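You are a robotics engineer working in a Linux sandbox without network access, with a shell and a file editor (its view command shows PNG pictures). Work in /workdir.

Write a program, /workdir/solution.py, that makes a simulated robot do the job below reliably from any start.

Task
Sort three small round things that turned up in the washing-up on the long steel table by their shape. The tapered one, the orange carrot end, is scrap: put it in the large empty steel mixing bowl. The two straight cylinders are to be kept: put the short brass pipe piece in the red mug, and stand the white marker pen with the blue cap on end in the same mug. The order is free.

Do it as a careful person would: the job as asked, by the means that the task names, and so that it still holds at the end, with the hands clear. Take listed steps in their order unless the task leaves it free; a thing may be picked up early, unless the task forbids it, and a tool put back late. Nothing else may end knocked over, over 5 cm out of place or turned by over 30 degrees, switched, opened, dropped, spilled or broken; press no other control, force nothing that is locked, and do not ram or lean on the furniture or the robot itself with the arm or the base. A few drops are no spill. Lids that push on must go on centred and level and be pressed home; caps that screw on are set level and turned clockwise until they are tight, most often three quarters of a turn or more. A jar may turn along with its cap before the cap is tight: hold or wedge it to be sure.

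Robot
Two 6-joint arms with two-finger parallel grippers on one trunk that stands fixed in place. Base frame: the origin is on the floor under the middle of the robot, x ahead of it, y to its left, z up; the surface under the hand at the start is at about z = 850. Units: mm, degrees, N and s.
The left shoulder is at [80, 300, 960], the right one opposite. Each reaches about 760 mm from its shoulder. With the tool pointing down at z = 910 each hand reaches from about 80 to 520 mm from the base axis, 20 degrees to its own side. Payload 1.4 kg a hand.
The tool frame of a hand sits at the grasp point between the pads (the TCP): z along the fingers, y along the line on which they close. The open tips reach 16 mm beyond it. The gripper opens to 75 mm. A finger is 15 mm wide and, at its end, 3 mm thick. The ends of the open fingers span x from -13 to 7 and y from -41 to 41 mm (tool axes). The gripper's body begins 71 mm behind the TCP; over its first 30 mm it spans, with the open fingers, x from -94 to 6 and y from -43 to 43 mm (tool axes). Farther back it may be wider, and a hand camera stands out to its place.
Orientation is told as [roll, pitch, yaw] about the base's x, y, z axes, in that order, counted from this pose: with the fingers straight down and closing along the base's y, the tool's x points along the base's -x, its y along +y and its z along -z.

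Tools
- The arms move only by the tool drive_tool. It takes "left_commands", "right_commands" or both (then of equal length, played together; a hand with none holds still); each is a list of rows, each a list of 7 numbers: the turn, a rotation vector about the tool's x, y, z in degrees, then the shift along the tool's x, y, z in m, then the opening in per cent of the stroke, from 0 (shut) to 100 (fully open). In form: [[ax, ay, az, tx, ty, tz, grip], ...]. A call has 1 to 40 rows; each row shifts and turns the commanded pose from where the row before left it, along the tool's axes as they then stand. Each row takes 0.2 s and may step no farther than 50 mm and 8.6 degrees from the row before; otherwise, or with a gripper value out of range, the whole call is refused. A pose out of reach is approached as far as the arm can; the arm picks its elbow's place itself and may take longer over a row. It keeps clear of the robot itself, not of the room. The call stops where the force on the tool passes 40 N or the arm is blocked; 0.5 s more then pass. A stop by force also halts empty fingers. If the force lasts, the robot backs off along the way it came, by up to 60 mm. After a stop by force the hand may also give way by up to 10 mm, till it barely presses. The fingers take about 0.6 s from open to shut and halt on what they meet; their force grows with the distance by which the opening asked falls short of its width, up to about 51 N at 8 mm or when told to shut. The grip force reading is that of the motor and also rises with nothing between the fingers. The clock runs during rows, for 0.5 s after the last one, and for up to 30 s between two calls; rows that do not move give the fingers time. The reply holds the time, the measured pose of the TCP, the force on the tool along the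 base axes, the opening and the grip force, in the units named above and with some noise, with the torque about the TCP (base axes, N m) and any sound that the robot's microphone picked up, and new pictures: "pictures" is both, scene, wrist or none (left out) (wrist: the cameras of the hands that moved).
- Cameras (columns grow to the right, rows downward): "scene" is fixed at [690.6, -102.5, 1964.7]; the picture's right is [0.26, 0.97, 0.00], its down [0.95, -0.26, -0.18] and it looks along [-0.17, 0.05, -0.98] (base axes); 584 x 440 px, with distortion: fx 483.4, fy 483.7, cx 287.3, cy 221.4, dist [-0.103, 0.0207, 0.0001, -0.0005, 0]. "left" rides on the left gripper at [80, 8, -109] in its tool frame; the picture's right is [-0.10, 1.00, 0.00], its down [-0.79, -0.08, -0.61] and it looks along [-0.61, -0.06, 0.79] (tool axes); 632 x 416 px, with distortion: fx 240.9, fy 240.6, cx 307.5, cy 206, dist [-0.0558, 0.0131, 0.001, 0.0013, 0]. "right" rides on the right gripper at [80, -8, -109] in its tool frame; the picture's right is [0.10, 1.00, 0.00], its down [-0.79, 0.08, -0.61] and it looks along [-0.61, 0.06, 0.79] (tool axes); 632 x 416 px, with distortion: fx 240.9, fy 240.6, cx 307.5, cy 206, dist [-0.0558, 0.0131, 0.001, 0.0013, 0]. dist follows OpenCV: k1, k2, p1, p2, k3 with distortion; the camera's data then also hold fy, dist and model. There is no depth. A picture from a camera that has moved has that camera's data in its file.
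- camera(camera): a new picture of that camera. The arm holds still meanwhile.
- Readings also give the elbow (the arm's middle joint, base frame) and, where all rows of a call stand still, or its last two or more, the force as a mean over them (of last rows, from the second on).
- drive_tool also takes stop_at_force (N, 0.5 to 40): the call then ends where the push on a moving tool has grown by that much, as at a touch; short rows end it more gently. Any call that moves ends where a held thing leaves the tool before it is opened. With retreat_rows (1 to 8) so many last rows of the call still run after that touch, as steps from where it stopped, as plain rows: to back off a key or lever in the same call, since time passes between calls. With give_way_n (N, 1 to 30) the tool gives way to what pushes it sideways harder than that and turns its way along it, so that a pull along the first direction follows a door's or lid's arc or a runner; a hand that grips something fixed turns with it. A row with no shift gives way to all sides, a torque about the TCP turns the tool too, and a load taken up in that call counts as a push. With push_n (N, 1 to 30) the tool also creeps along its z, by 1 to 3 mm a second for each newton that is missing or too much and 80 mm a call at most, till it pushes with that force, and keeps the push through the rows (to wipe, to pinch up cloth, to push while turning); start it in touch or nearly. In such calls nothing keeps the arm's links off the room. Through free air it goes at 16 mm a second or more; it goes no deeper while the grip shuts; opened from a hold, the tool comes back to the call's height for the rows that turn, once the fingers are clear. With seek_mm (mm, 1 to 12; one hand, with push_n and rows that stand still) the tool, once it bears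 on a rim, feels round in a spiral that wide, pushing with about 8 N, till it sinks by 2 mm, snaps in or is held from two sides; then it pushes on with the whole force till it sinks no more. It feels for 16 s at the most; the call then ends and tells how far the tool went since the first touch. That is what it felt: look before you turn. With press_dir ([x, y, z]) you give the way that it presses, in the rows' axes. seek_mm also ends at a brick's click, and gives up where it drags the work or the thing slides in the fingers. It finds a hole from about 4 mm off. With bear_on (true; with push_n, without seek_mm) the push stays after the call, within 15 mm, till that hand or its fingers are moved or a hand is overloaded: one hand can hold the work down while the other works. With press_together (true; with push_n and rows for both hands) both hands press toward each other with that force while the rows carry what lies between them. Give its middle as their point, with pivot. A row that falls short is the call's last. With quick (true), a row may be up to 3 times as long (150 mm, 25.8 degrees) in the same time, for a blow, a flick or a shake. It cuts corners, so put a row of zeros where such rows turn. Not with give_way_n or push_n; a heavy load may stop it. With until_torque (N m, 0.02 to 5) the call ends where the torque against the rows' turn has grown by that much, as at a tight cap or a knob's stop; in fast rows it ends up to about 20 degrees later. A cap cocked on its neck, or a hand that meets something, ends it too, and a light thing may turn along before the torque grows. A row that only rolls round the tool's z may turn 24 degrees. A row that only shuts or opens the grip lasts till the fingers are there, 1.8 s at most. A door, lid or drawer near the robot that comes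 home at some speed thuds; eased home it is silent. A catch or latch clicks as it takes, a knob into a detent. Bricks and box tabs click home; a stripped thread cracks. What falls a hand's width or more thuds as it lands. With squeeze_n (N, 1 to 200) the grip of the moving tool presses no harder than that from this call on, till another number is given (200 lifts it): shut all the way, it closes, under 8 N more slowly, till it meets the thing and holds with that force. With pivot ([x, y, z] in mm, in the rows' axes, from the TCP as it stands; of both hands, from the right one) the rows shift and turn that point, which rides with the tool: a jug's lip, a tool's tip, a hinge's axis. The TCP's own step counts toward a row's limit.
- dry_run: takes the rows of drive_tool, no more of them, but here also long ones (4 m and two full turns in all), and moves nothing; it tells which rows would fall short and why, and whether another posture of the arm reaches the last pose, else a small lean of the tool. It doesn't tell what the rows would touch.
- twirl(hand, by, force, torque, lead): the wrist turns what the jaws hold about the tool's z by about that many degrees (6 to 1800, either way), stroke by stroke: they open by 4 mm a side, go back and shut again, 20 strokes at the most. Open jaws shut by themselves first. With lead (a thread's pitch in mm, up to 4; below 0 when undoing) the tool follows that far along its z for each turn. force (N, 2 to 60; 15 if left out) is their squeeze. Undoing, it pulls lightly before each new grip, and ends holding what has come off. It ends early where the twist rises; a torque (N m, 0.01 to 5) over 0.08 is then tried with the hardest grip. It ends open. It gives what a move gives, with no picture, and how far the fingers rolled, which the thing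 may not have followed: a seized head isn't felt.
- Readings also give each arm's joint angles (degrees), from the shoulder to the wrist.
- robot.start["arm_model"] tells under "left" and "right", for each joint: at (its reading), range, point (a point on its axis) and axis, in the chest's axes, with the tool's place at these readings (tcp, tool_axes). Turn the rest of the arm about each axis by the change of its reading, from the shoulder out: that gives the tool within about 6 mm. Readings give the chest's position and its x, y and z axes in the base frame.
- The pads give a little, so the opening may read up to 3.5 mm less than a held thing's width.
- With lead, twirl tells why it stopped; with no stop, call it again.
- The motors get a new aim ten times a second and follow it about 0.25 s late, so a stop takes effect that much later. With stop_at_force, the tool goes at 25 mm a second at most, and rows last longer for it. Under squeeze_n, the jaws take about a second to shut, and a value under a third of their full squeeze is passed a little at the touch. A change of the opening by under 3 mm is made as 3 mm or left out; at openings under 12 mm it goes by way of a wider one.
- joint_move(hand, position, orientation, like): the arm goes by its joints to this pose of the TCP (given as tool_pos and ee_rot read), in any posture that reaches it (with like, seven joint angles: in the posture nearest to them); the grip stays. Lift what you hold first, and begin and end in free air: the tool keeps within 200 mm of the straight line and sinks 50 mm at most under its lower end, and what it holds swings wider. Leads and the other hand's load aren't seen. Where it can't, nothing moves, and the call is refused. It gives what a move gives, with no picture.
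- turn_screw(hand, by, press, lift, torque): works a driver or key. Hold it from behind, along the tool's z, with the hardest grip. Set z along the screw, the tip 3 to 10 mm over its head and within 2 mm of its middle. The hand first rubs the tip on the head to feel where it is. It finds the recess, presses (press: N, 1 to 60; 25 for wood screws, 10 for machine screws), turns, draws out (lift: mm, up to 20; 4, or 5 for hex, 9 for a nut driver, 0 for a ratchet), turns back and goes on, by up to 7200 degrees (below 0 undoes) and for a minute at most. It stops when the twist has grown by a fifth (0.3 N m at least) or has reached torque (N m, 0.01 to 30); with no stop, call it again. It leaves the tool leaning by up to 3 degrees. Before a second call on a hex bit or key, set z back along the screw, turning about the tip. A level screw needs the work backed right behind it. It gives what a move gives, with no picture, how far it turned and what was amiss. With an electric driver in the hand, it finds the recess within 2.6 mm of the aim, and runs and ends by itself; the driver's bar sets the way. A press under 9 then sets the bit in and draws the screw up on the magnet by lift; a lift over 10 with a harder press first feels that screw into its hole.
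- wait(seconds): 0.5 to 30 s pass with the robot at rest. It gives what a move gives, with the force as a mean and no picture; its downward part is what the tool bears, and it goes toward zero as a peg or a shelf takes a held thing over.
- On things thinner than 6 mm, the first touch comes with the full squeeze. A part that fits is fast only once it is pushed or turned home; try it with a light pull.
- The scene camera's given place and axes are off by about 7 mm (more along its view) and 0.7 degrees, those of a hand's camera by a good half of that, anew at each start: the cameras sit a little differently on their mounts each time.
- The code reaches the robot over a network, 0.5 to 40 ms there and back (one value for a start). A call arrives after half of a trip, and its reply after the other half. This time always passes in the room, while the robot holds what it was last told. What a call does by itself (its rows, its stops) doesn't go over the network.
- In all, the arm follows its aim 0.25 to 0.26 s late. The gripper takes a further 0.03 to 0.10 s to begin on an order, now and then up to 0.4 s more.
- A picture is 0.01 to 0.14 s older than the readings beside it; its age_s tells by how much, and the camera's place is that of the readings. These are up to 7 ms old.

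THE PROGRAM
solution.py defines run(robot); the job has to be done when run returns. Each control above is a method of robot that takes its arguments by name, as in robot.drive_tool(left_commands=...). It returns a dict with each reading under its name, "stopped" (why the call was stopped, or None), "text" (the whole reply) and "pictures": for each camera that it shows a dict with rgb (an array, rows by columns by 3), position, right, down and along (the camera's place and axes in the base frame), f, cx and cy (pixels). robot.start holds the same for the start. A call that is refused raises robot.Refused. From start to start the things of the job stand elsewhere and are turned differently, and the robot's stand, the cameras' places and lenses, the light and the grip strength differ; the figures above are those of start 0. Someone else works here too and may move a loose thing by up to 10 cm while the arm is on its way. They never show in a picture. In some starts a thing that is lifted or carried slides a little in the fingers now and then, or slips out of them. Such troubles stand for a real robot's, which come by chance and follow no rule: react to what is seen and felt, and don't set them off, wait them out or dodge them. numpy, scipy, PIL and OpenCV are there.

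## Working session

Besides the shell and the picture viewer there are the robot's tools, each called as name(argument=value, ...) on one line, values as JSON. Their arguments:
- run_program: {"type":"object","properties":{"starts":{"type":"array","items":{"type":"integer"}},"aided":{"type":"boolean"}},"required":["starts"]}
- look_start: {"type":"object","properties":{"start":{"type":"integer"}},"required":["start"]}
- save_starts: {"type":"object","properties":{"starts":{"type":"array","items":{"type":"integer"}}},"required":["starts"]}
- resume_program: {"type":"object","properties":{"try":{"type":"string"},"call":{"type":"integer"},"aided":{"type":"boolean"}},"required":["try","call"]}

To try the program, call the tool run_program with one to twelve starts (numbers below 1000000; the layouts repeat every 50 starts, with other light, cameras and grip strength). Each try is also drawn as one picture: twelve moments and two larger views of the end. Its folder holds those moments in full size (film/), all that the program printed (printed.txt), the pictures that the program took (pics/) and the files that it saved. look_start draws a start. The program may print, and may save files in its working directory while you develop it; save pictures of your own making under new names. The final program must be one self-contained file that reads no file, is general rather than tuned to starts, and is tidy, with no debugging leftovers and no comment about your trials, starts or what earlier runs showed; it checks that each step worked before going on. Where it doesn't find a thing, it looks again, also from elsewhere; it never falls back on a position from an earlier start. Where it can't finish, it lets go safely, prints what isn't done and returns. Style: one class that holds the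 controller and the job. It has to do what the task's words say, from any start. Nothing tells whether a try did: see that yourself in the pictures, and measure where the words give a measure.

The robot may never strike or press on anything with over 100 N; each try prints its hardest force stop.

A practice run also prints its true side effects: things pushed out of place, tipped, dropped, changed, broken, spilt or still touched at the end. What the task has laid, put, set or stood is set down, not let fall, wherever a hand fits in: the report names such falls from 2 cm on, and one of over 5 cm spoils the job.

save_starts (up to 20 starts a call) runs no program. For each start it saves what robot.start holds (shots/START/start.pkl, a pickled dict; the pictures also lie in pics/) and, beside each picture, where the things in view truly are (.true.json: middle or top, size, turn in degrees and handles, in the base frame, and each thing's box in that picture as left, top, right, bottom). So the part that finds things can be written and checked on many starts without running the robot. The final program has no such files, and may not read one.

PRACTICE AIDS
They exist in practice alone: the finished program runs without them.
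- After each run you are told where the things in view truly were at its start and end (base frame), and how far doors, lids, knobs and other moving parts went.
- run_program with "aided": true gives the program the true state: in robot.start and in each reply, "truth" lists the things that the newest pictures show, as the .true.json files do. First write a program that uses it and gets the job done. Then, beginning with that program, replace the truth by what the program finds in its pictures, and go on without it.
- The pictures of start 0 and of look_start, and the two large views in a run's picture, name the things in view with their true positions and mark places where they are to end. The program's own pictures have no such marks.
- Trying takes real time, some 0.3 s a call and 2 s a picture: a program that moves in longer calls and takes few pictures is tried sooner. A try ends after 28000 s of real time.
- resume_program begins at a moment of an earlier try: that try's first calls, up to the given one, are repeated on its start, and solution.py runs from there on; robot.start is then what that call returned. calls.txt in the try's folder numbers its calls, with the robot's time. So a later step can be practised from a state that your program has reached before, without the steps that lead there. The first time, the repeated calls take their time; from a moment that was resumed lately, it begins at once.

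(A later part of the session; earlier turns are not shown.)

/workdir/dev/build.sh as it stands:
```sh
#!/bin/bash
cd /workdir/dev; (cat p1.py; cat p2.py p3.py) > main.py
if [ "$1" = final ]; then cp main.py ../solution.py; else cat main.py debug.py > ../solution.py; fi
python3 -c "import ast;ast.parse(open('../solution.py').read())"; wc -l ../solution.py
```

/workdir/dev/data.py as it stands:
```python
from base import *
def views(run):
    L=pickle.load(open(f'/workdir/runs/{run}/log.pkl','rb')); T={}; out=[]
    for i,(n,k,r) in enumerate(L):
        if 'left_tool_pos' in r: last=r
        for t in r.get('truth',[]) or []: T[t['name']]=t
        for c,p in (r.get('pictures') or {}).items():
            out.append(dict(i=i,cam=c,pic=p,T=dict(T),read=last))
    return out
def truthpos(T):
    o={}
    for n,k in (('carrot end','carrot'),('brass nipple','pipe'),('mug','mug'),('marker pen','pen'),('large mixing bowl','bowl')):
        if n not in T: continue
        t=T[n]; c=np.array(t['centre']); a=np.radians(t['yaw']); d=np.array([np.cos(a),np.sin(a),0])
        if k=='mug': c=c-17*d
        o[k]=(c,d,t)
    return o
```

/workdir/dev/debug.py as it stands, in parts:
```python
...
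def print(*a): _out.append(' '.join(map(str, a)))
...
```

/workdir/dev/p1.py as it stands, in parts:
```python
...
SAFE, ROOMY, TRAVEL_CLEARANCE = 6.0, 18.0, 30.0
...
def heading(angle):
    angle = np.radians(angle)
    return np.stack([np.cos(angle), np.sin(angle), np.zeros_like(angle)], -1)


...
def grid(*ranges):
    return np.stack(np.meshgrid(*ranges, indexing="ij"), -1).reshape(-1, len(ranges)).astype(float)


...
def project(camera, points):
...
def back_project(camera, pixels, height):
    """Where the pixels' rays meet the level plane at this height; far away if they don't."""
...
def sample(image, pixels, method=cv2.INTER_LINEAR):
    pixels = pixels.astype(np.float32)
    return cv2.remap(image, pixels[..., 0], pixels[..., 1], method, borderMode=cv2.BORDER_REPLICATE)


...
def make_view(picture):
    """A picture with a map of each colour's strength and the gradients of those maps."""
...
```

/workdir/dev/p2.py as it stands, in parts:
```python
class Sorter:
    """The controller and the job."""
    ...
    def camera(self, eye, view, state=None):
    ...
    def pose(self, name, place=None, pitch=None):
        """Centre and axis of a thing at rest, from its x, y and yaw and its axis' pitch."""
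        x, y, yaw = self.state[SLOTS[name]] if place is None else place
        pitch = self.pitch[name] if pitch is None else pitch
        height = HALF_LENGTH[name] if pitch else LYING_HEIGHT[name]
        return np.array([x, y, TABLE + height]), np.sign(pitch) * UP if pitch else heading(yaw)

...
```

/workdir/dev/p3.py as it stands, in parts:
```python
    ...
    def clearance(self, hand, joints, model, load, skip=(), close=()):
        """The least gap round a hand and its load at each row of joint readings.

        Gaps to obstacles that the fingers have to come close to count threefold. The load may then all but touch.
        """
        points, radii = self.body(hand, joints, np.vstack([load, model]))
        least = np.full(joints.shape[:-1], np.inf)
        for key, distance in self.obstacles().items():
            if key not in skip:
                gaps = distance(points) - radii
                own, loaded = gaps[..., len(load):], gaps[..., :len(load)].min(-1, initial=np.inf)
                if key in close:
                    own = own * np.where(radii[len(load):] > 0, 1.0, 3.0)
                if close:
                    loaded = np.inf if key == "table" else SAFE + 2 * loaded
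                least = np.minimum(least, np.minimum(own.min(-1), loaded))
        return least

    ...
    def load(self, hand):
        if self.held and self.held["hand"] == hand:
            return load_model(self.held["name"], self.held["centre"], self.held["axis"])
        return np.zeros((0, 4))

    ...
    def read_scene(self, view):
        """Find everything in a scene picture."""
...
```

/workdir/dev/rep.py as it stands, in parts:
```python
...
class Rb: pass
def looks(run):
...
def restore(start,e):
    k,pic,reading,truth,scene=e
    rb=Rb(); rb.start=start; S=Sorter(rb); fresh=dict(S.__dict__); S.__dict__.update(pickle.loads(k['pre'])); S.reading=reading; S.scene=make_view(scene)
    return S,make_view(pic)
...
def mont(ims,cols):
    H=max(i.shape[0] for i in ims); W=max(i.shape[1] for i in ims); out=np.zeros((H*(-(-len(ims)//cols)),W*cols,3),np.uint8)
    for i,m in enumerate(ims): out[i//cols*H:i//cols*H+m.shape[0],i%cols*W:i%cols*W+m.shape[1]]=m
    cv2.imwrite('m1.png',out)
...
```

```bash
cd /workdir/dev && (python3 tplan.py 0 1 2 3 4 5 6 7 8 10 11 12 13 14 15 > a.txt & python3 tplan.py 16 17 18 19 20 21 22 23 24 25 26 27 28 29 > b.txt; wait); cat a.txt b.txt | cut -c1-260
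```

```text
0  | pipe l sc=5 az=-78 t=54 / sc=-10 az=-30 t=56 fall=36 2s | carrot r sc=22 az=6 t=25 R-16 / sc=17 az=0 t=24 1s | pen>[485. -25. -90.] l sc=34 az=-76 t=48 / sc=16 az=-98 t=46 7s | pen r sc=10 az=52 t=18 / sc=10 az=-12 t=88 1s
1  | pipe l sc=15 az=-60 t=30 / sc=-2 az=-24 t=32 fall=20 3s | carrot r sc=13 az=6 t=48 R-8 / sc=16 az=18 t=48 0s | pen l sc=-0 az=-250 t=-30 / sc=7 az=-18 t=44 1s
2  | pipe l sc=11 az=-78 t=42 / sc=-5 az=-24 t=40 fall=24 3s | carrot r sc=13 az=0 t=48 R-8 / sc=16 az=18 t=48 0s | pen>[535. 250. -90.] l sc=37 az=-26 t=30 / sc=13 az=-82 t=28 6s | pen l sc=17 az=-262 t=-12 / sc=9 az=-24 t=60 1s
3  | pipe l sc=-1 az=-78 t=54 / sc=-16 az=-30 t=64 fall=43 2s | carrot r sc=17 az=-12 t=49 R-16 / sc=16 az=18 t=48 0s | pen>[535. 250. -90.] l sc=36 az=57 t=36 / sc=13 az=-82 t=34 5s | pen l sc=17 az=-72 t=18 / sc=10 az=-42 t=88 1s
4  | pipe l sc=14 az=-78 t=42 / sc=-3 az=-24 t=40 fall=24 3s | carrot r sc=33 az=30 t=30 / sc=17 az=-6 t=24 2s | pen l sc=11 az=-262 t=-12 / sc=9 az=-24 t=60 1s
5  | pipe l sc=5 az=-6 t=54 / sc=-10 az=-12 t=56 fall=36 1s | carrot r sc=31 az=-6 t=42 / sc=15 az=-12 t=42 2s | pen>[535. 375. -90.] l sc=38 az=-9 t=30 / sc=14 az=82 t=28 6s | pen l sc=17 az=72 t=18 / sc=10 az=-30 t=88 1s
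6  | pipe r sc=8 az=-6 t=48 / sc=-8 az=24 t=48 fall=30 2s | carrot r sc=34 az=-6 t=24 / sc=18 az=-12 t=24 2s | pen l sc=18 az=-57 t=18 / sc=9 az=12 t=88 1s
7  | pipe r sc=6 az=6 t=54 / sc=-9 az=24 t=48 fall=29 2s | carrot r sc=34 az=-6 t=24 / sc=18 az=-12 t=24 2s | pen>[485. -50. -90.] l sc=40 az=-18 t=30 / sc=16 az=-82 t=28 4s | pen r sc=14 az=88 t=18 / sc=9 az=24 t=88 1s
8  | pipe l sc=8 az=-78 t=48 / sc=-8 az=-24 t=48 fall=30 2s | carrot r sc=33 az=24 t=30 / sc=17 az=-6 t=24 1s | pen l sc=16 az=-120 t=-12 / sc=9 az=-24 t=60 1s
10  | pipe l sc=5 az=-78 t=54 / sc=-10 az=-24 t=56 fall=36 2s | carrot r sc=22 az=18 t=25 R-16 / sc=17 az=0 t=24 1s | pen>[485. -25. -90.] l sc=35 az=-4 t=30 / sc=16 az=-82 t=28 7s | pen r sc=12 az=68 t=18 / sc=10 az=-12 t=88 1s
11  | pipe l sc=8 az=-78 t=48 / sc=-8 az=-24 t=48 fall=30 2s | carrot r sc=22 az=-6 t=42 R-8 / sc=16 az=-24 t=42 1s | pen l sc=13 az=27 t=18 / sc=9 az=-24 t=88 1s
12  | pipe l sc=8 az=-60 t=48 / sc=-8 az=-24 t=48 fall=30 1s | carrot r sc=31 az=36 t=36 / sc=16 az=24 t=24 1s | pen l sc=18 az=-75 t=18 / sc=9 az=-24 t=88 1s
13  | pipe l sc=8 az=-60 t=48 / sc=-8 az=-24 t=48 fall=30 2s | carrot r sc=34 az=30 t=24 / sc=17 az=0 t=24 1s | pen l sc=10 az=-249 t=-12 / sc=9 az=-24 t=60 1s
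14  | pipe l sc=4 az=-60 t=54 / sc=-11 az=-18 t=56 fall=36 2s | carrot r sc=21 az=-216 t=-30 / sc=12 az=-12 t=42 1s | pen>[535. 250. -90.] l sc=36 az=-75 t=48 / sc=14 az=-82 t=46 4s | pen l sc=17 az=-72 t=18 / sc=10 az=-30 t=88 1s
15  | pipe l sc=8 az=-78 t=48 / sc=-8 az=-24 t=48 fall=30 2s | carrot r sc=34 az=0 t=24 / sc=18 az=-6 t=24 2s | pen>[485. 250. -90.] l sc=34 az=-58 t=48 / sc=15 az=-82 t=46 3s | pen l sc=18 az=-82 t=18 / sc=9 az=-24 t=88 1s
16  | pipe l sc=-1 az=-78 t=54 / sc=-16 az=-30 t=64 fall=43 2s | carrot r sc=31 az=-6 t=42 / sc=15 az=-24 t=42 1s | pen l sc=15 az=-40 t=18 / sc=10 az=-42 t=88 1s
17  | pipe l sc=13 az=-60 t=42 / sc=-3 az=-24 t=40 fall=24 1s | carrot r sc=27 az=-36 t=48 / sc=16 az=18 t=48 1s | pen l sc=18 az=-72 t=18 / sc=9 az=-24 t=88 1s
18  | pipe l sc=8 az=-78 t=48 / sc=-8 az=-24 t=48 fall=30 2s | carrot r sc=34 az=30 t=24 / sc=18 az=-6 t=24 1s | pen>[485. 250. -90.] l sc=41 az=-24 t=24 / sc=15 az=-82 t=22 5s | pen l sc=18 az=-82 t=18 / sc=9 az=-24 t=88 1s
19  | pipe l sc=5 az=-90 t=12 R16 / sc=-3 az=-24 t=24 fall=17 2s | carrot r sc=18 az=-12 t=49 R-16 / sc=16 az=18 t=48 1s | pen l sc=1 az=-251 t=-12 / sc=1 az=6 t=68 1s
20  | pipe r sc=8 az=-6 t=48 / sc=-8 az=24 t=48 fall=30 3s | carrot r sc=34 az=-6 t=24 / sc=18 az=-12 t=24 2s | pen>[485. -50. -90.] l sc=40 az=15 t=30 / sc=16 az=-82 t=28 3s | pen r sc=14 az=88 t=18 / sc=9 az=24 t=88 1s
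21  | pipe r sc=7 az=-6 t=48 / sc=-9 az=24 t=48 fall=30 3s | carrot r sc=34 az=6 t=24 / sc=18 az=-12 t=24 2s | pen l sc=7 az=-256 t=-30 / sc=6 az=-72 t=76 0s
22  | pipe l sc=3 az=-60 t=54 / sc=-12 az=-24 t=56 fall=36 1s | carrot r sc=31 az=30 t=42 / sc=15 az=-12 t=42 1s | pen>[535. 250. -90.] l sc=36 az=-63 t=36 / sc=13 az=-82 t=34 5s | pen l sc=17 az=-72 t=18 / sc=10 az=-42 t=88 1s
23  | pipe r sc=8 az=-12 t=48 / sc=-8 az=24 t=48 fall=30 2s | carrot r sc=22 az=-6 t=48 R-8 / sc=16 az=18 t=48 1s | pen>[485. 250. -90.] l sc=41 az=-28 t=24 / sc=15 az=-82 t=22 5s | pen l sc=18 az=-82 t=18 / sc=9 az=24 t=88 1s
24  | pipe l sc=8 az=-84 t=48 / sc=-8 az=-24 t=48 fall=30 2s | carrot r sc=34 az=30 t=24 / sc=18 az=-6 t=24 2s | pen>[485. 250. -90.] l sc=38 az=58 t=36 / sc=15 az=-82 t=34 5s | pen l sc=18 az=-82 t=18 / sc=9 az=-24 t=88 1s
25  | pipe r sc=6 az=6 t=54 / sc=-9 az=24 t=48 fall=29 1s | carrot r sc=34 az=-6 t=24 / sc=18 az=-12 t=24 2s | pen>[485. -50. -90.] l sc=40 az=31 t=30 / sc=16 az=-82 t=28 4s | pen r sc=14 az=88 t=18 / sc=9 az=24 t=88 1s
26  | pipe l sc=-1 az=-78 t=54 / sc=-16 az=-42 t=64 fall=43 2s | carrot r sc=29 az=30 t=48 / sc=16 az=18 t=48 1s | pen>[535. 250. -90.] l sc=38 az=1 t=30 / sc=13 az=-82 t=28 5s | pen l sc=17 az=-72 t=18 / sc=10 az=-30 t=88 1s
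27  | pipe l sc=8 az=-78 t=48 / sc=-8 az=-24 t=48 fall=30 2s | carrot r sc=34 az=30 t=24 / sc=18 az=-6 t=24 1s | pen>[485. 250. -90.] l sc=41 az=-7 t=24 / sc=15 az=-82 t=22 4s | pen l sc=18 az=-82 t=18 / sc=9 az=-24 t=88 1s
28  | pipe r sc=7 az=36 t=48 / sc=-9 az=18 t=48 fall=30 2s | carrot r sc=33 az=48 t=30 / sc=17 az=-6 t=24 1s | pen>[485. -25. -90.] l sc=33 az=68 t=48 / sc=16 az=-98 t=46 6s | pen r sc=9 az=52 t=18 / sc=9 az=18 t=88 1s
29  | pipe l sc=8 az=-12 t=48 / sc=-8 az=-24 t=48 fall=30 1s | carrot r sc=28 az=-36 t=48 / sc=16 az=18 t=48 1s | pen l sc=18 az=-56 t=18 / sc=9 az=-24 t=88 1s
```

```bash
cd /workdir/dev && python3 - <<'E'
s=open('p3.py').read()
a='''                    own = own * np.where(radii[len(load):] > 0, 1.0, 3.0)
                if close:
                    loaded = np.inf if key == "table" else SAFE + 2 * loaded
'''
b='''                    own = own * np.where(radii[len(load):] > 0, 1.0, 3.0)
                    loaded = np.inf if key == "table" else SAFE + 10 * (loaded + 1)
                elif close:
                    loaded = SAFE + 2 * loaded
'''
assert a in s
open('p3.py','w').write(s.replace(a,b))
E
./build.sh; (python3 tplan.py 0 1 2 3 4 5 6 7 8 10 11 12 13 14 15 > a.txt & python3 tplan.py 16 17 18 19 20 21 22 23 24 25 26 27 28 29 > b.txt; wait); cat a.txt b.txt | sed 's/| pipe.*carrot[^|]*//' | cut -c1-160
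```

```text
1463 ../solution.py
0  | pen l sc=18 az=-246 t=-18 / sc=17 az=-42 t=68 0s
1  | pen l sc=9 az=-250 t=-24 / sc=16 az=-54 t=64 0s
2  | pen>[535. 250. -90.] l sc=44 az=-26 t=30 / sc=13 az=-82 t=28 6s | pen l sc=25 az=-262 t=-12 / sc=18 az=6 t=76 1s
3  | pen l sc=16 az=-133 t=-12 / sc=18 az=-42 t=76 0s
4  | pen l sc=19 az=-262 t=-12 / sc=18 az=6 t=76 0s
5  | pen>[535. 375. -90.] l sc=45 az=-9 t=30 / sc=14 az=82 t=28 6s | pen l sc=25 az=-98 t=-12 / sc=18 az=-60 t=76 1s
6  | pen l sc=24 az=-57 t=12 / sc=16 az=-36 t=88 1s
7  | pen>[485. -50. -90.] l sc=44 az=-18 t=30 / sc=16 az=-82 t=28 4s | pen r sc=19 az=88 t=18 / sc=14 az=0 t=88 1s
8  | pen l sc=25 az=-120 t=-12 / sc=18 az=6 t=76 1s
10  | pen>[485. -25. -90.] l sc=40 az=-4 t=30 / sc=16 az=-82 t=28 5s | pen l sc=19 az=78 t=-12 / sc=18 az=-60 t=76 0s
11  | pen l sc=18 az=-113 t=-12 / sc=18 az=6 t=76 1s
12  | pen l sc=25 az=-255 t=-12 / sc=18 az=6 t=76 1s
13  | pen l sc=18 az=-249 t=-12 / sc=18 az=6 t=76 0s
14  | pen l sc=19 az=-245 t=-18 / sc=17 az=-30 t=68 0s
15  | pen l sc=9 az=-238 t=-30 / sc=16 az=-24 t=56 0s
16  | pen l sc=20 az=-40 t=18 / sc=14 az=-24 t=88 0s
17  | pen l sc=25 az=-72 t=6 / sc=17 az=6 t=88 1s
18  | pen>[485. 250. -90.] l sc=49 az=-24 t=24 / sc=15 az=-82 t=22 5s | pen l sc=25 az=-262 t=-12 / sc=18 az=6 t=76 1s
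19  | pen l sc=12 az=-251 t=-12 / sc=12 az=6 t=76 0s
20  | pen l sc=14 az=-145 t=-24 / sc=18 az=-36 t=64 0s
21  | pen>[485. -50. -90.] l sc=41 az=-76 t=42 / sc=16 az=-90 t=40 4s | pen r sc=20 az=80 t=18 / sc=13 az=-30 t=88 1s
22  | pen l sc=17 az=-243 t=-24 / sc=15 az=-24 t=64 0s
23  | pen l sc=10 az=-248 t=-24 / sc=18 az=-6 t=64 0s
24  | pen l sc=19 az=-122 t=-24 / sc=18 az=6 t=64 0s
25  | pen l sc=17 az=-129 t=-18 / sc=16 az=-36 t=68 0s
26  | pen>[535. 250. -90.] l sc=44 az=1 t=30 / sc=13 az=-82 t=28 5s | pen l sc=25 az=-262 t=-12 / sc=18 az=-36 t=76 1s
27  | pen>[485. 250. -90.] l sc=49 az=-7 t=24 / sc=15 az=-82 t=22 5s | pen l sc=25 az=-262 t=-12 / sc=18 az=6 t=76 1s
28  | pen l sc=17 az=-122 t=-18 / sc=17 az=-42 t=68 0s
29  | pen l sc=23 az=-56 t=18 / sc=14 az=-54 t=88 1s
```

run_program(starts=[0,1,2,3], aided=true)

```text
start 0: the program ran to its end; ended at 440 s after 226 calls; force stops 0; side effects: none; picture: runs/011_start0/film.png
truly, at the start (base frame, mm): carrot end middle [496.0, -54.0, 867.0], turned 44.0 degrees; large mixing bowl middle [558.0, -275.0, 908.0], turned -90.0 degrees; brass nipple middle [524.0, 16.0, 870.0], turned -145.0 degrees; mug middle [628.0, -21.0, 896.0], turned -164.0 degrees; marker pen middle [593.0, 231.0, 859.0], turned -76.0 degrees; stemmed glass middle [715.0, -455.0, 918.0], turned -90.0 degrees; brass stand middle [762.0, -195.0, 970.0], turned -82.0 degrees; long tongs middle [494.0, -627.0, 863.0], turned -77.0 degrees; teaspoon middle [815.0, -341.0, 971.0], turned -86.0 degrees; serving spoon middle [687.0, -549.0, 1004.0], turned 99.0 degrees; table spoon middle [820.0, -305.0, 1000.0], turned -110.0 degrees; table fork middle [820.0, -316.0, 986.0], turned -96.0 degrees; serving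 spoon middle [650.0, -572.0, 993.0], turned 136.0 degrees; table fork middle [811.0, -352.0, 1004.0], turned -68.0 degrees; griddle turner middle [573.0, -645.0, 996.0], turned -75.0 degrees; table spoon middle [827.0, -348.0, 959.0], turned -65.0 degrees
truly, at the end (base frame, mm): carrot end middle [554.0, -280.0, 871.0], turned 27.0 degrees; large mixing bowl middle [558.0, -275.0, 908.0], turned -90.0 degrees; brass nipple middle [660.0, -22.0, 877.0], turned -96.0 degrees; mug middle [628.0, -23.0, 896.0], turned -162.0 degrees; marker pen middle [624.0, -19.0, 924.0], turned -35.0 degrees; griddle turner middle [573.0, -645.0, 996.0], turned -75.0 degrees; sanitiser spray middle [550.0, 620.0, 985.0], turned 0.0 degrees; serving spoon middle [634.0, -607.0, 1000.0], turned 119.0 degrees; serving spoon middle [650.0, -572.0, 993.0], turned 136.0 degrees; serving spoon middle [658.0, -634.0, 997.0], turned 92.0 degrees; serving spoon middle [687.0, -549.0, 1004.0], turned 99.0 degrees; long tongs middle [494.0, -627.0, 863.0], turned -77.0 degrees; serving spoon middle [699.0, -575.0, 983.0], turned 75.0 degrees; serving spoon middle [685.0, -657.0, 1000.0], turned -66.0 degrees; serving spoon middle [722.0, -644.0, 996.0], turned -10.0 degrees; tall steel pot middle [691.0, -599.0, 950.0], turned -90.0 degrees
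truly, parts that move: sanitiser spray trigger turns from 0 (shut) to 20 (open) degrees: -0 at the start, -0 to -0 on the way, -0 at the end
['Setback: the left hand is held up', 'Setback: the left hand is held up']

start 1: the program ran to its end; ended at 410 s after 215 calls; force stops 0; side effects: none; picture: runs/011_start1/film.png
truly, at the start (base frame, mm): carrot end middle [598.0, 11.0, 867.0], turned 7.0 degrees; large mixing bowl middle [558.0, -225.0, 908.0], turned -90.0 degrees; brass nipple middle [489.0, 77.0, 870.0], turned 77.0 degrees; mug middle [575.0, 132.0, 896.0], turned -104.0 degrees; marker pen middle [582.0, 255.0, 859.0], turned 150.0 degrees; long tongs middle [494.0, -577.0, 863.0], turned -77.0 degrees; tongs arm middle [543.0, -590.0, 860.0], turned to -0.0 degrees (shut 0.0, open 14.0); griddle turner middle [573.0, -595.0, 996.0], turned -75.0 degrees; sanitiser spray middle [550.0, 670.0, 985.0], turned 0.0 degrees; serving spoon middle [650.0, -522.0, 993.0], turned 136.0 degrees; serving spoon middle [634.0, -557.0, 1000.0], turned 119.0 degrees; stemmed glass middle [715.0, -405.0, 918.0], turned -90.0 degrees; sanitiser spray trigger middle [513.0, 670.0, 1075.0], turned to -0.0 degrees (shut 0.0, open 20.0); serving spoon middle [687.0, -499.0, 1004.0], turned 99.0 degrees; tall steel pot middle [691.0, -549.0, 950.0], turned -90.0 degrees; serving spoon middle [658.0, -584.0, 997.0], turned 92.0 degrees
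truly, at the end (base frame, mm): carrot end middle [605.0, -201.0, 871.0], turned 15.0 degrees; large mixing bowl middle [558.0, -225.0, 908.0], turned -90.0 degrees; mug middle [523.0, 151.0, 896.0], turned -103.0 degrees; marker pen middle [530.0, 149.0, 924.0], turned 15.0 degrees; sanitiser spray trigger middle [513.0, 670.0, 1075.0], turned to -0.0 degrees (shut 0.0, open 20.0); griddle turner middle [573.0, -595.0, 996.0], turned -75.0 degrees; serving spoon middle [634.0, -557.0, 1000.0], turned 119.0 degrees; serving spoon middle [650.0, -522.0, 993.0], turned 136.0 degrees; sanitiser spray middle [550.0, 670.0, 985.0], turned 0.0 degrees; serving spoon middle [658.0, -584.0, 997.0], turned 92.0 degrees; long tongs middle [494.0, -577.0, 863.0], turned -77.0 degrees; serving spoon middle [687.0, -499.0, 1004.0], turned 99.0 degrees; tongs arm middle [543.0, -590.0, 860.0], turned to -0.0 degrees (shut 0.0, open 14.0); serving spoon middle [685.0, -607.0, 1000.0], turned -65.0 degrees; serving spoon middle [699.0, -525.0, 983.0], turned 75.0 degrees; serving spoon middle [722.0, -594.0, 996.0], turned -10.0 degrees
truly, parts that move: tongs arm turns from 0 (shut) to 14 (open) degrees: -0 at the start, -0 to -0 on the way, -0 at the end; sanitiser spray trigger turns from 0 (shut) to 20 (open) degrees: -0 at the start, -0 to -0 on the way, -0 at the end
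['Setback: the left hand is held up']

start 2: the program ran to its end; ended at 504 s after 254 calls; force stops 0; side effects: none; picture: runs/011_start2/film.png
truly, at the start (base frame, mm): carrot end middle [623.0, -43.0, 867.0], turned 113.0 degrees; large mixing bowl middle [608.0, -275.0, 908.0], turned -90.0 degrees; brass nipple middle [510.0, 107.0, 870.0], turned -148.0 degrees; mug middle [633.0, 57.0, 896.0], turned -17.0 degrees; marker pen middle [586.0, 196.0, 859.0], turned 154.0 degrees; sanitiser spray middle [600.0, 620.0, 985.0], turned 0.0 degrees; sanitiser spray trigger middle [563.0, 620.0, 1075.0], turned to -0.0 degrees (shut 0.0, open 20.0); long tongs middle [544.0, -627.0, 863.0], turned -77.0 degrees; tongs arm middle [593.0, -640.0, 860.0], turned to -0.0 degrees (shut 0.0, open 14.0)
truly, at the end (base frame, mm): carrot end middle [652.0, -258.0, 871.0], turned 131.0 degrees; large mixing bowl middle [608.0, -275.0, 908.0], turned -90.0 degrees; brass nipple middle [629.0, 55.0, 877.0], turned -95.0 degrees; mug middle [633.0, 57.0, 896.0], turned -17.0 degrees; marker pen middle [601.0, 76.0, 924.0], turned 146.0 degrees; sanitiser spray trigger middle [563.0, 620.0, 1075.0], turned to -0.0 degrees (shut 0.0, open 20.0); griddle turner middle [623.0, -645.0, 996.0], turned -75.0 degrees; serving spoon middle [684.0, -607.0, 1000.0], turned 119.0 degrees; sanitiser spray middle [600.0, 620.0, 985.0], turned 0.0 degrees; serving spoon middle [700.0, -572.0, 993.0], turned 136.0 degrees; long tongs middle [544.0, -627.0, 863.0], turned -77.0 degrees; serving spoon middle [708.0, -634.0, 997.0], turned 92.0 degrees; serving spoon middle [737.0, -549.0, 1004.0], turned 99.0 degrees; tongs arm middle [593.0, -640.0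, 860.0], turned to -0.0 degrees (shut 0.0, open 14.0); serving spoon middle [749.0, -575.0, 983.0], turned 75.0 degrees; serving spoon middle [735.0, -657.0, 1000.0], turned -66.0 degrees
truly, parts that move: sanitiser spray trigger turns from 0 (shut) to 20 (open) degrees: -0 at the start, -0 to -0 on the way, -0 at the end; tongs arm turns from 0 (shut) to 14 (open) degrees: -0 at the start, -0 to -0 on the way, -0 at the end
[]

start 3: the program ran to its end; ended at 1499 s after 550 calls; force stops 0; side effects: none; picture: runs/011_start3/film.png
truly, at the start (base frame, mm): carrot end middle [629.0, -103.0, 867.0], turned 144.0 degrees; large mixing bowl middle [608.0, -325.0, 908.0], turned -90.0 degrees; brass nipple middle [537.0, 74.0, 870.0], turned -92.0 degrees; mug middle [673.0, 15.0, 896.0], turned 168.0 degrees; marker pen middle [582.0, 213.0, 859.0], turned 67.0 degrees; sanitiser spray middle [600.0, 570.0, 985.0], turned 0.0 degrees
truly, at the end (base frame, mm): carrot end middle [661.0, -307.0, 871.0], turned 173.0 degrees; large mixing bowl middle [608.0, -325.0, 908.0], turned -90.0 degrees; brass nipple middle [707.0, 2.0, 877.0], turned -74.0 degrees; mug middle [677.0, 13.0, 896.0], turned 168.0 degrees; marker pen middle [513.0, 279.0, 860.0], turned -80.0 degrees; sanitiser spray middle [600.0, 570.0, 985.0], turned 0.0 degrees; griddle turner middle [623.0, -695.0, 996.0], turned -75.0 degrees; serving spoon middle [684.0, -657.0, 1000.0], turned 119.0 degrees; serving spoon middle [700.0, -622.0, 993.0], turned 136.0 degrees; long tongs middle [544.0, -677.0, 863.0], turned -77.0 degrees; serving spoon middle [737.0, -599.0, 1004.0], turned 99.0 degrees; tongs arm middle [593.0, -690.0, 860.0], turned to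 -0.0 degrees (shut 0.0, open 14.0); serving spoon middle [749.0, -625.0, 983.0], turned 75.0 degrees; serving spoon middle [735.0, -707.0, 1000.0], turned -65.0 degrees; tall steel pot middle [741.0, -649.0, 950.0], turned -90.0 degrees; stemmed glass middle [765.0, -505.0, 918.0], turned -90.0 degrees
truly, parts that move: tongs arm turns from 0 (shut) to 14 (open) degrees: -0 at the start, -0 to -0 on the way, -0 at the end; sanitiser spray trigger turns from 0 (shut) to 20 (open) degrees: -0 at the start, -0 to -0 on the way, -0 at the end
['Setback: no way found to take what is left', 'Setback: no way found to take what is left', 'Setback: no way found to take what is left', 'Setback: no way found to take what is left', 'Setback: no way found to take what is left', 'Setback: no way found to take what is left', 'Setback: no way found to take what is left', 'Setback: no way found to take what is left', 'Setback: no way found to take what is left', 'Setback: no way found to take what is left', 'Setback: no way found to take what is left', 'Setback: the left hand is held up', 'Setback: the left hand is held up', 'Setback: the left hand is held up', 'Not done: the pipe is not in the mug.', 'Not done: the pen is not in the mug.']
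```

```bash
cd /workdir/runs && grep -h "mug masses" 011_start*/out.txt | cut -c1-150 | uniq | head -40; echo; grep -v route 011_start3/out.txt | sed -n 12,42p | cut -c1-220
```

```text
    mug masses [0. 0.] {} true [-120.3   32.3  -26. ]
    mug masses [573.9   0. ] {'pipe': array([14.3, -6.2])} true [ 15.7  -5.7 -19. ]
    mug masses [564.5   0. ] {'pipe': array([14.8, -5.6])} true [ 15.7  -5.7 -19. ]
    mug masses [584.7 187.8] {'pipe': array([14.6, -5. ]), 'pen': array([0., 0.])} true [ 15.8  -4.3 -19. ]
    mug masses [0. 0.] {} true [-90.1 -71.5 -26. ]
    mug masses [392.2   0. ] {'pipe': array([2.7, 9.8])} true [  4.2  10.4 -19. ]
    mug masses [402.2   0. ] {'pipe': array([2.1, 9.6])} true [  4.2  10.4 -19. ]
    mug masses [  0.  638.7] {'pipe': array([2.1, 9.6]), 'pen': array([0., 0.])} true 
    mug masses [0. 0.] {} true [-106.7   45.   -26. ]
    mug masses [392.2   0. ] {'pipe': array([ 7.9, -7.3])} true [ 13.3  -7.  -19. ]
    mug masses [392.   0.] {'pipe': array([ 8.1, -7. ])} true [ 13.3  -7.  -19. ]
    mug masses [379.6   0. ] {'pipe': array([ 7.4, -7.2])} true [ 13.3  -7.  -19. ]
    mug masses [398.4   0. ] {'pipe': array([ 8.2, -7.5])} true [ 13.3  -7.  -19. ]
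    mug masses [344.3 430.8] {'pipe': array([ 9.5, -4.6]), 'pen': array([0., 0.])} true [ 12.3  -7.  -19. ]
    mug masses [0. 0.] {} true [-152.6   62.5  -26. ]
    mug masses [2.1 0. ] {} true [  8.3  -4.8 -19. ]
    mug masses [0.5 0. ] {} true [  8.3  -4.8 -19. ]
    mug masses [1.1 0. ] {} true [  8.3  -4.8 -19. ]
    mug masses [0.9 0. ] {} true [  8.3  -4.8 -19. ]
    mug masses [7.5 0. ] {} true [  8.3  -4.8 -19. ]
    mug masses [0.3 0. ] {} true [  8.3  -4.8 -19. ]
    mug masses [0.1 0. ] {} true [  8.3  -4.8 -19. ]
    mug masses [1.1 0. ] {} true [  8.3  -4.8 -19. ]
    mug masses [0.4 0. ] {} true [  8.3  -4.8 -19. ]
    mug masses [0.9 0. ] {} true [  8.3  -4.8 -19. ]
    mug masses [4.2 0. ] {} true [  8.3  -4.8 -19. ]
    mug masses [3. 0.] {} true [  8.3  -4.8 -19. ]
    mug masses [1.9 0. ] {} true [  8.3  -4.8 -19. ]
    mug masses [19.1  0. ] {} true [ 13.4  -7.5 -19. ]

[32] opening left 75 -> 75.1 f=0.0
mount left [ 2.  -1.  -2.6]
[36] t=76 look left gone=[] carrot[-2.  -1.7] mug[-0.9 -2.1] pen[-0.4 -1.8] pipe[-1.8 -1.2] (1.2s)
[40] t=88 look scene gone=[] carrot[-1.9 -1.7] mug[-0.9 -2.2] pen[-0.4 -1.7] pipe[-1.8 -1.2] (0.4s)
    mug masses [0. 0.] {} true [-152.6   62.5  -26. ]
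[40] t=88 look scene gone=[] carrot[-1.9 -1.7] mug[-0.9 -2.2] pen[-0.3 -1.7] pipe[-1.9 -1.2] (0.6s)
[40] PLAN (1.7s)
[41] opening left 52 -> 52.0 f=0.1
[41] APPROACH left pipe->mug sc=0.7 p=[534.   78.  891.8] az=-78 tilt=54 way=[-8.1 37.9 52.2] q=[-14.  38.  84.  24. -47.  49.] op=52.0
[45] t=105 look left gone=[] carrot[-2.2 -1.5] mug[-1.2 -2. ] pipe[-2.1 -1. ] (0.6s)
    settle tol=2.5 n=0 bias=[ 0.9 -0.4 -0.9] miss=[0.5 0.7 1.1] rot=[-0.3 -0.1 -0.1]
[48] t=108 look left gone=[] carrot[-2.4 -1.5] mug[-1.5 -2.4] pipe[-2.1 -0.8] (0.6s)
    settle tol=2.5 n=1 bias=[ 0.6 -1.2  2.2] miss=[-0.2  0.6 -2.5] rot=[0.4 0.2 0.1]
[52] t=112 look left gone=[] carrot[-2.4 -1.5] mug[-1.7 -2.6] pipe[-1.9 -0.8] (0.7s)
    settle tol=1.5 n=1 bias=[ 0.5 -1.4  2.6] miss=[ 0.6  0.7 -0.4] rot=[ 0.2 -0.2  0.1]
  -> True
[54] opening left 0 -> 21.1 f=41.1
[59] t=122 look left gone=[] carrot[-2.5 -1.3] mug[-1.6 -2.2] | held c=[15.2 -0.7 17.9] ax=[-80.3  -0.5 -59.6] sup=0.64 op=21.1 err=[-2.9 -0.2 -0.3] true=[526. 111. 920.] (0.3s)
[59] APPROACH left mug-> sc=-17.4 p=[693.4   5.4 939.8] az=-42 tilt=64 way=[-15.2  13.7  66.9] q=[-21.  61.  43.  12. -19.   8.] op=None
[62] t=131 look left gone=[] carrot[-1.4 -1.3] mug[-0.9 -2.3] | held c=[15.2 -0.7 18.2] ax=[-79.5  -0.6 -60.6] sup=0.64 op=21.1 err=[-2.6 -1.4 -0.7] true=[686.  14. 983.] (0.5s)
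    settle tol=2.5 n=0 bias=[ 1.  -0.8  7.7] miss=[-0.1 -1.7 -1.8] rot=[-0.1  0.  -0.3]
[65] t=134 look left gone=[] carrot[-1.4 -1.2] mug[-0.9 -2.1] | held c=[15.6 -0.9 18.5] ax=[-79.5  -0.7 -60.7] sup=0.47 op=21.1 err=[-3.  -1.2 -0.7] true=[697.   3. 944.] (0.8s)
    settle tol=2.5 n=0 bias=[ 1.8 -1.1  5.1] miss=[0.2 0.3 2.5] rot=[0.1 0.  0.2]
    settle tol=1.5 n=2 bias=[ 2.3 -1.4  8.3] miss=[-1.1  0.4 -1.5] rot=[0.2 0.4 0.1]
  -> True
[71] opening left 28 -> 28.2 f=0.0
[79] t=160 look scene gone=[] carrot[-1.4 -1.3] mug[-2.5 -0.9] pen[-0.5 -1.5] (0.2s)
    mug masses [2.1 0. ] {} true [  8.3  -4.8 -19. ]
[79] t=160 look scene gone=[] carrot[-1.4 -1.3] mug[-2.2 -1.1] pen[-0.5 -1.4] (0.3s)
[80] opening left 75 -> 75.1 f=0.0
[83] t=173 look left gone=[] carrot[-1.7 -1.4] mug[-2.1 -1.1] pen[-0.6 -1.6] (0.4s)
```

```bash
cd /workdir/dev && cat > tm2.py <<'E'
exec(open('rep.py').read().split("if __name__")[0])
ims=[]
for a in sys.argv[1:]:
    if '_' in a: start,E=looks(a); sc=[i for i in E if E[i][0]['eye']=='scene']; continue
    i=int(a) if a[0]!='s' else sc[int(a[1:])]
    S,view=restore(start,E[i]); cam=S.camera('scene',view); m=S.pose('mug')[0]
    g=grid(np.arange(-44,45,1.),np.arange(-44,45,1.),[0]).reshape(89,89,3)+[m[0],m[1],940]
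    px=project(cam,g); rgb=sample(view['rgb'],px)
    ims.append(cv2.resize((rgb*2).clip(0,255)[...,::-1].astype(np.uint8),None,fx=2.5,fy=2.5))
    inner=rgb[24:65,24:65].reshape(-1,3); o=np.argsort(inner[:,1]-inner[:,2])
    print(i,'top',inner[o[-60:]].mean(0),'median',np.median(inner,0),'table',np.median(rgb[:8,:8].reshape(-1,3),0))
mont(ims,4)
E
python3 tm2.py 011_start3 40 79 s-1 011_start1 s3 s-1 011_start2 s3 011_start0 s3 s-1
```

```text
40 top [116.6  22.3  17.5] median [60.9  6.3  5.1] table [106.   59.3  57.5]
79 top [81.7 30.4 14.9] median [59.3 15.4  7.7] table [104.8  57.3  56.8]
550 top [75.8 34.6 15.1] median [66.5 19.1  9.1] table [106.2  60.4  58. ]
84 top [108.7  79.3  45.3] median [49.6 15.6  6.4] table [194.3 185.9 187.5]
215 top [83.6 27.2 16.4] median [54.7 28.6 33.3] table [194.2 184.5 187.8]
78 top [86.1 63.4 33.6] median [40.2 13.   8.5] table [74.8 65.3 69.3]
97 top [97.1 78.1 41.7] median [27.  18.4 17.2] table [72.1 70.9 70.7]
226 top [96.6 79.6 42.7] median [24.3 14.9 14. ] table [71.2 69.1 69.9]
```

View /workdir/dev/m1.png

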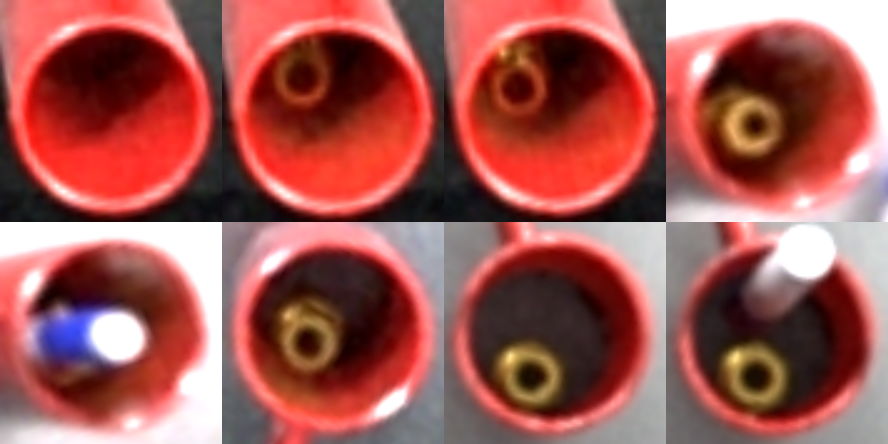

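```bash
cd /workdir/dev && cat > tm.py <<'E'
exec(open('rep.py').read().split("if __name__")[0])
import os
def feat(S,view):
    cam=S.camera('scene',view); m=S.pose('mug')[0]
    sp=grid(np.arange(-30.0, 31.0), np.arange(-30.0, 31.0), [46.]); px=project(cam,m+sp[np.hypot(sp[:,0],sp[:,1])<30.5])
    rgb=sample(view['rgb'],px[None])[0]; y=(rgb[:,1]-rgb[:,2])/(rgb[:,0]+30)
    top=np.percentile(y,96); w=np.maximum(y-0.7*top,0)
    return top,(np.average(back_project(cam,px,892.),axis=0,weights=w)-m)[:2]
for s in sorted(map(int,os.listdir('../shots'))):
    rb=Rb(); rb.start=pickle.load(open(f'../shots/{s}/start.pkl','rb')); S=Sorter(rb); S.read_scene(make_view(rb.start['pictures']['scene'])); print(s,'%.3f'%feat(S,S.scene)[0],end=' | ')
print()
for run in ['009_start4']+[f'011_start{i}' for i in range(4)]:
    start,E=looks(run); sc=[i for i in E if E[i][0]['eye']=='scene']
    for i in sc[1:6]:
        S,view=restore(start,E[i]); T=E[i][3]
        if S.held or 'brass nipple' not in T: continue
        f=feat(S,view); print(run,i,'%.3f'%f[0],f[1],np.array(T['brass nipple']['centre'][:2])-T['mug']['centre'][:2]+17*heading(float(T['mug']['yaw']))[:2])
E
python3 tm.py; cd ../runs; grep -v route 011_start3/out.txt | tail -32 | cut -c1-200
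```

```text
0 0.020 | 1 0.032 | 2 0.025 | 3 0.036 | 4 0.042 | 5 0.035 | 6 0.027 | 7 0.032 | 8 0.038 | 10 0.030 | 11 0.021 | 12 0.026 | 13 0.038 | 14 0.029 | 15 0.031 | 16 0.039 | 17 0.033 | 18 0.032 | 19 0.030 | 20 0.022 | 21 0.026 | 22 0.014 | 23 0.031 | 24 0.037 | 25 0.019 | 26 0.021 | 27 0.028 | 28 0.037 | 29 0.013 | 
009_start4 18 0.036 [14.8 -2. ] [-106.2   13.1]
009_start4 41 0.042 [13.1 -5.1] [-106.2   13.1]
009_start4 106 0.265 [ 0.7 -0.4] [ 1.5 -0.9]
009_start4 152 0.262 [1.  0.1] [ 1.5 -0.9]
011_start0 19 0.018 [-4.4 16.4] [-120.3   32.3]
011_start0 40 0.020 [-12.   19.3] [-120.3   32.3]
011_start0 97 0.275 [14.6 -7.4] [15.7 -5.7]
011_start0 142 0.271 [15.1 -6.8] [15.7 -5.7]
011_start1 19 0.029 [-1.  18.2] [-90.1 -71.5]
011_start1 39 0.030 [ 4.8 29.2] [-90.1 -71.5]
011_start1 84 0.261 [2.6 8. ] [ 4.2 10.4]
011_start1 131 0.268 [1.8 7.6] [ 4.2 10.4]
011_start2 19 0.022 [16.9  2.1] [-106.7   45. ]
011_start2 40 0.023 [18.1  6.7] [-106.7   45. ]
011_start2 78 0.253 [ 7.1 -8.3] [13.3 -7. ]
011_start2 122 0.249 [ 7.9 -7.9] [13.3 -7. ]
011_start2 158 0.247 [ 6.9 -8.3] [13.3 -7. ]
011_start3 19 0.035 [33.8 11.2] [-152.6   62.5]
011_start3 40 0.037 [33.6  4.5] [-152.6   62.5]
011_start3 79 0.154 [ 5.8 -6.6] [ 8.3 -4.8]
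011_start3 156 0.154 [ 5.3 -5. ] [ 8.3 -4.8]
011_start3 181 0.153 [ 4.4 -4.9] [ 8.3 -4.8]
[480] t=1381 look left gone=[] | held c=[45.7 -0.2 29.6] ax=[99.9 -1.   4.6] sup=0.67 op=17.0 err=[ 1.3  2.1 -5.5] true=[450. 114. 993.] (0.2s)
[481] t=1381 look scene gone=[] carrot[-1.7 -1.8] mug[-3.7 -1.2] | held c=[45.7 -0.2 29.6] ax=[99.9 -1.   4.6] sup=0.67 op=17.0 err=[ 1.3  2.1 -5.5] true=[450. 114. 993.] (0.3s)
[481] APPROACH left mug-> sc=30.5 p=[663.5  11.9 974.2] az=-6 tilt=76 way=[ 10.9  -1.1 105. ] q=[-31.  46.  73. -16.  24.  -7.] op=None
[484] t=1390 look left gone=[] | held c=[45.6 -0.1 28.5] ax=[100.   -0.9   2.1] sup=0.63 op=17.0 err=[ 1.   0.8 -2.1] true=[ 692.    8. 1032.] (0.2s)
[485] t=1390 look scene gone=[] carrot[-1.7 -1.7] mug[-3.5 -1.2] | held c=[45.6 -0.1 28.5] ax=[100.   -0.9   2.1] sup=0.63 op=17.0 err=[ 1.1  0.8 -2.1] true=[ 692.    8. 1032.] (0.3s)
    settle tol=2.5 n=0 bias=[ 0.4 -0.2  6.4] miss=[-0.7 -0.1  0.3] rot=[-0.   0.  -0.2]
[489] t=1394 look left gone=[] mug[-3.3 -1.4] | held c=[45.6 -0.2 27.7] ax=[100.   -1.2   1.1] sup=0.61 op=17.0 err=[-0.6  0.8 -2.7] true=[682.   9. 977.] (0.3s)
Setback: the left hand is held up
[499] t=1412 look left gone=['mug'] | held c=[46.  -0.2 26.7] ax=[100.   -0.7  -1.1] sup=0.67 op=17.0 err=[ 5.2  4.1 -2.2] true=[530.  74. 983.] (0.3s)
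[500] t=1412 look scene gone=[] carrot[-1.7 -1.8] mug[-3.2 -1.3] | held c=[46.  -0.2 26.7] ax=[100.   -0.7  -1.1] sup=0.67 op=17.0 err=[ 5.2  4.1 -2.2] true=[530.  74. 983.] (0.3s)
[500] APPROACH left mug-> sc=31.4 p=[660.5  19.2 971.5] az=18 tilt=84 way=[  8.2  -7.4 105. ] q=[-37.  54.  64. -21.  53.  -9.] op=None
[503] t=1422 look left gone=[] | held c=[46.2 -0.1 25.9] ax=[100.   -1.   -2.8] sup=0.66 op=17.0 err=[-2.   2.9 -2.1] true=[ 690.   17. 1025.] (0.2s)
[504] t=1422 look scene gone=[] carrot[-1.7 -1.7] | held c=[46.2 -0.1 25.9] ax=[100.   -1.   -2.8] sup=0.66 op=17.0 err=[-2.   2.9 -2.1] true=[ 690.   17. 1025.] (0.1s)
    settle tol=2.5 n=0 bias=[1.2 1.3 7.6] miss=[-0.3  0.1 -1.6] rot=[-0.1  0.3 -0.3]
[508] t=1427 look left gone=[] | held c=[46.2 -0.1 25.5] ax=[99.9 -0.9 -3.1] sup=0.61 op=17.0 err=[-2.8  5.  -2.9] true=[684.  21. 976.] (0.2s)
[509] t=1427 look scene gone=[] carrot[-1.7 -1.7] | held c=[46.2 -0.1 25.5] ax=[99.9 -0.9 -3.1] sup=0.61 op=17.0 err=[-2.8  5.  -2.9] true=[684.  21. 976.] (0.2s)
Setback: the left hand is held up
[525] t=1451 look left gone=[] | held c=[46.4 -0.2 25. ] ax=[100.   -0.8  -2.8] sup=0.71 op=17.0 err=[-1.3  3.2 -1.2] true=[496.  95. 980.] (0.2s)
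[526] t=1451 look scene gone=[] carrot[-1.6 -1.8] mug[-3.2 -1.2] | held c=[46.4 -0.2 25. ] ax=[100.   -0.8  -2.8] sup=0.71 op=17.0 err=[-1.3  3.2 -2.2] true=[496.  95. 981.] (0.3s)
[526] APPROACH left None-> sc=20.3 p=[511.2 321.7 887. ] az=-262 tilt=-2 way=[ 0.  0. 70.] q=[ 10.  41.  71.  66.  -3. -89.] op=None
[530] t=1463 look left gone=[] | held c=[47.  -0.5 25.1] ax=[100.   -0.4  -2.8] sup=0.52 op=17.0 err=[-2.6 -1.4 -2.3] true=[524. 276. 937.] (1.8s)
    settle tol=2.5 n=0 bias=[-0.9  0.3  2. ] miss=[1.8 0.7 0.5] rot=[ 0.1 -0.3 -0.1]
[534] t=1469 look left gone=[] | held c=[47.1 -0.4 24.9] ax=[100.   -0.3  -3. ] sup=0.56 op=17.0 err=[-3.4 -1.4 -2.8] true=[523. 277. 895.] (1.7s)
    settle tol=2.5 n=2 bias=[ 1.3  1.4 -1.5] miss=[-0.6 -0.3  2.9] rot=[-0.1 -0.  -0. ]
    settle tol=1.5 n=2 bias=[ 1.9  2.2 -4.2] miss=[-0.1  0.1  2.6] rot=[-0.2 -0.2 -0.2]
  -> True
[542] opening left 33 -> 33.0 f=0.1
[550] t=1499 look scene gone=[] carrot[-1.4 -2.1] mug[-2.9 -1.5] pen[-3.3  1.5] (0.2s)
    mug masses [19.1  0. ] {} true [ 13.4  -7.5 -19. ]
[550] t=1499 look scene gone=[] carrot[-1.4 -2.2] mug[-2.8 -1.5] pen[-3.4  1.7] (0.4s)
Not done: the pipe is not in the mug.
Not done: the pen is not in the mug.
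```

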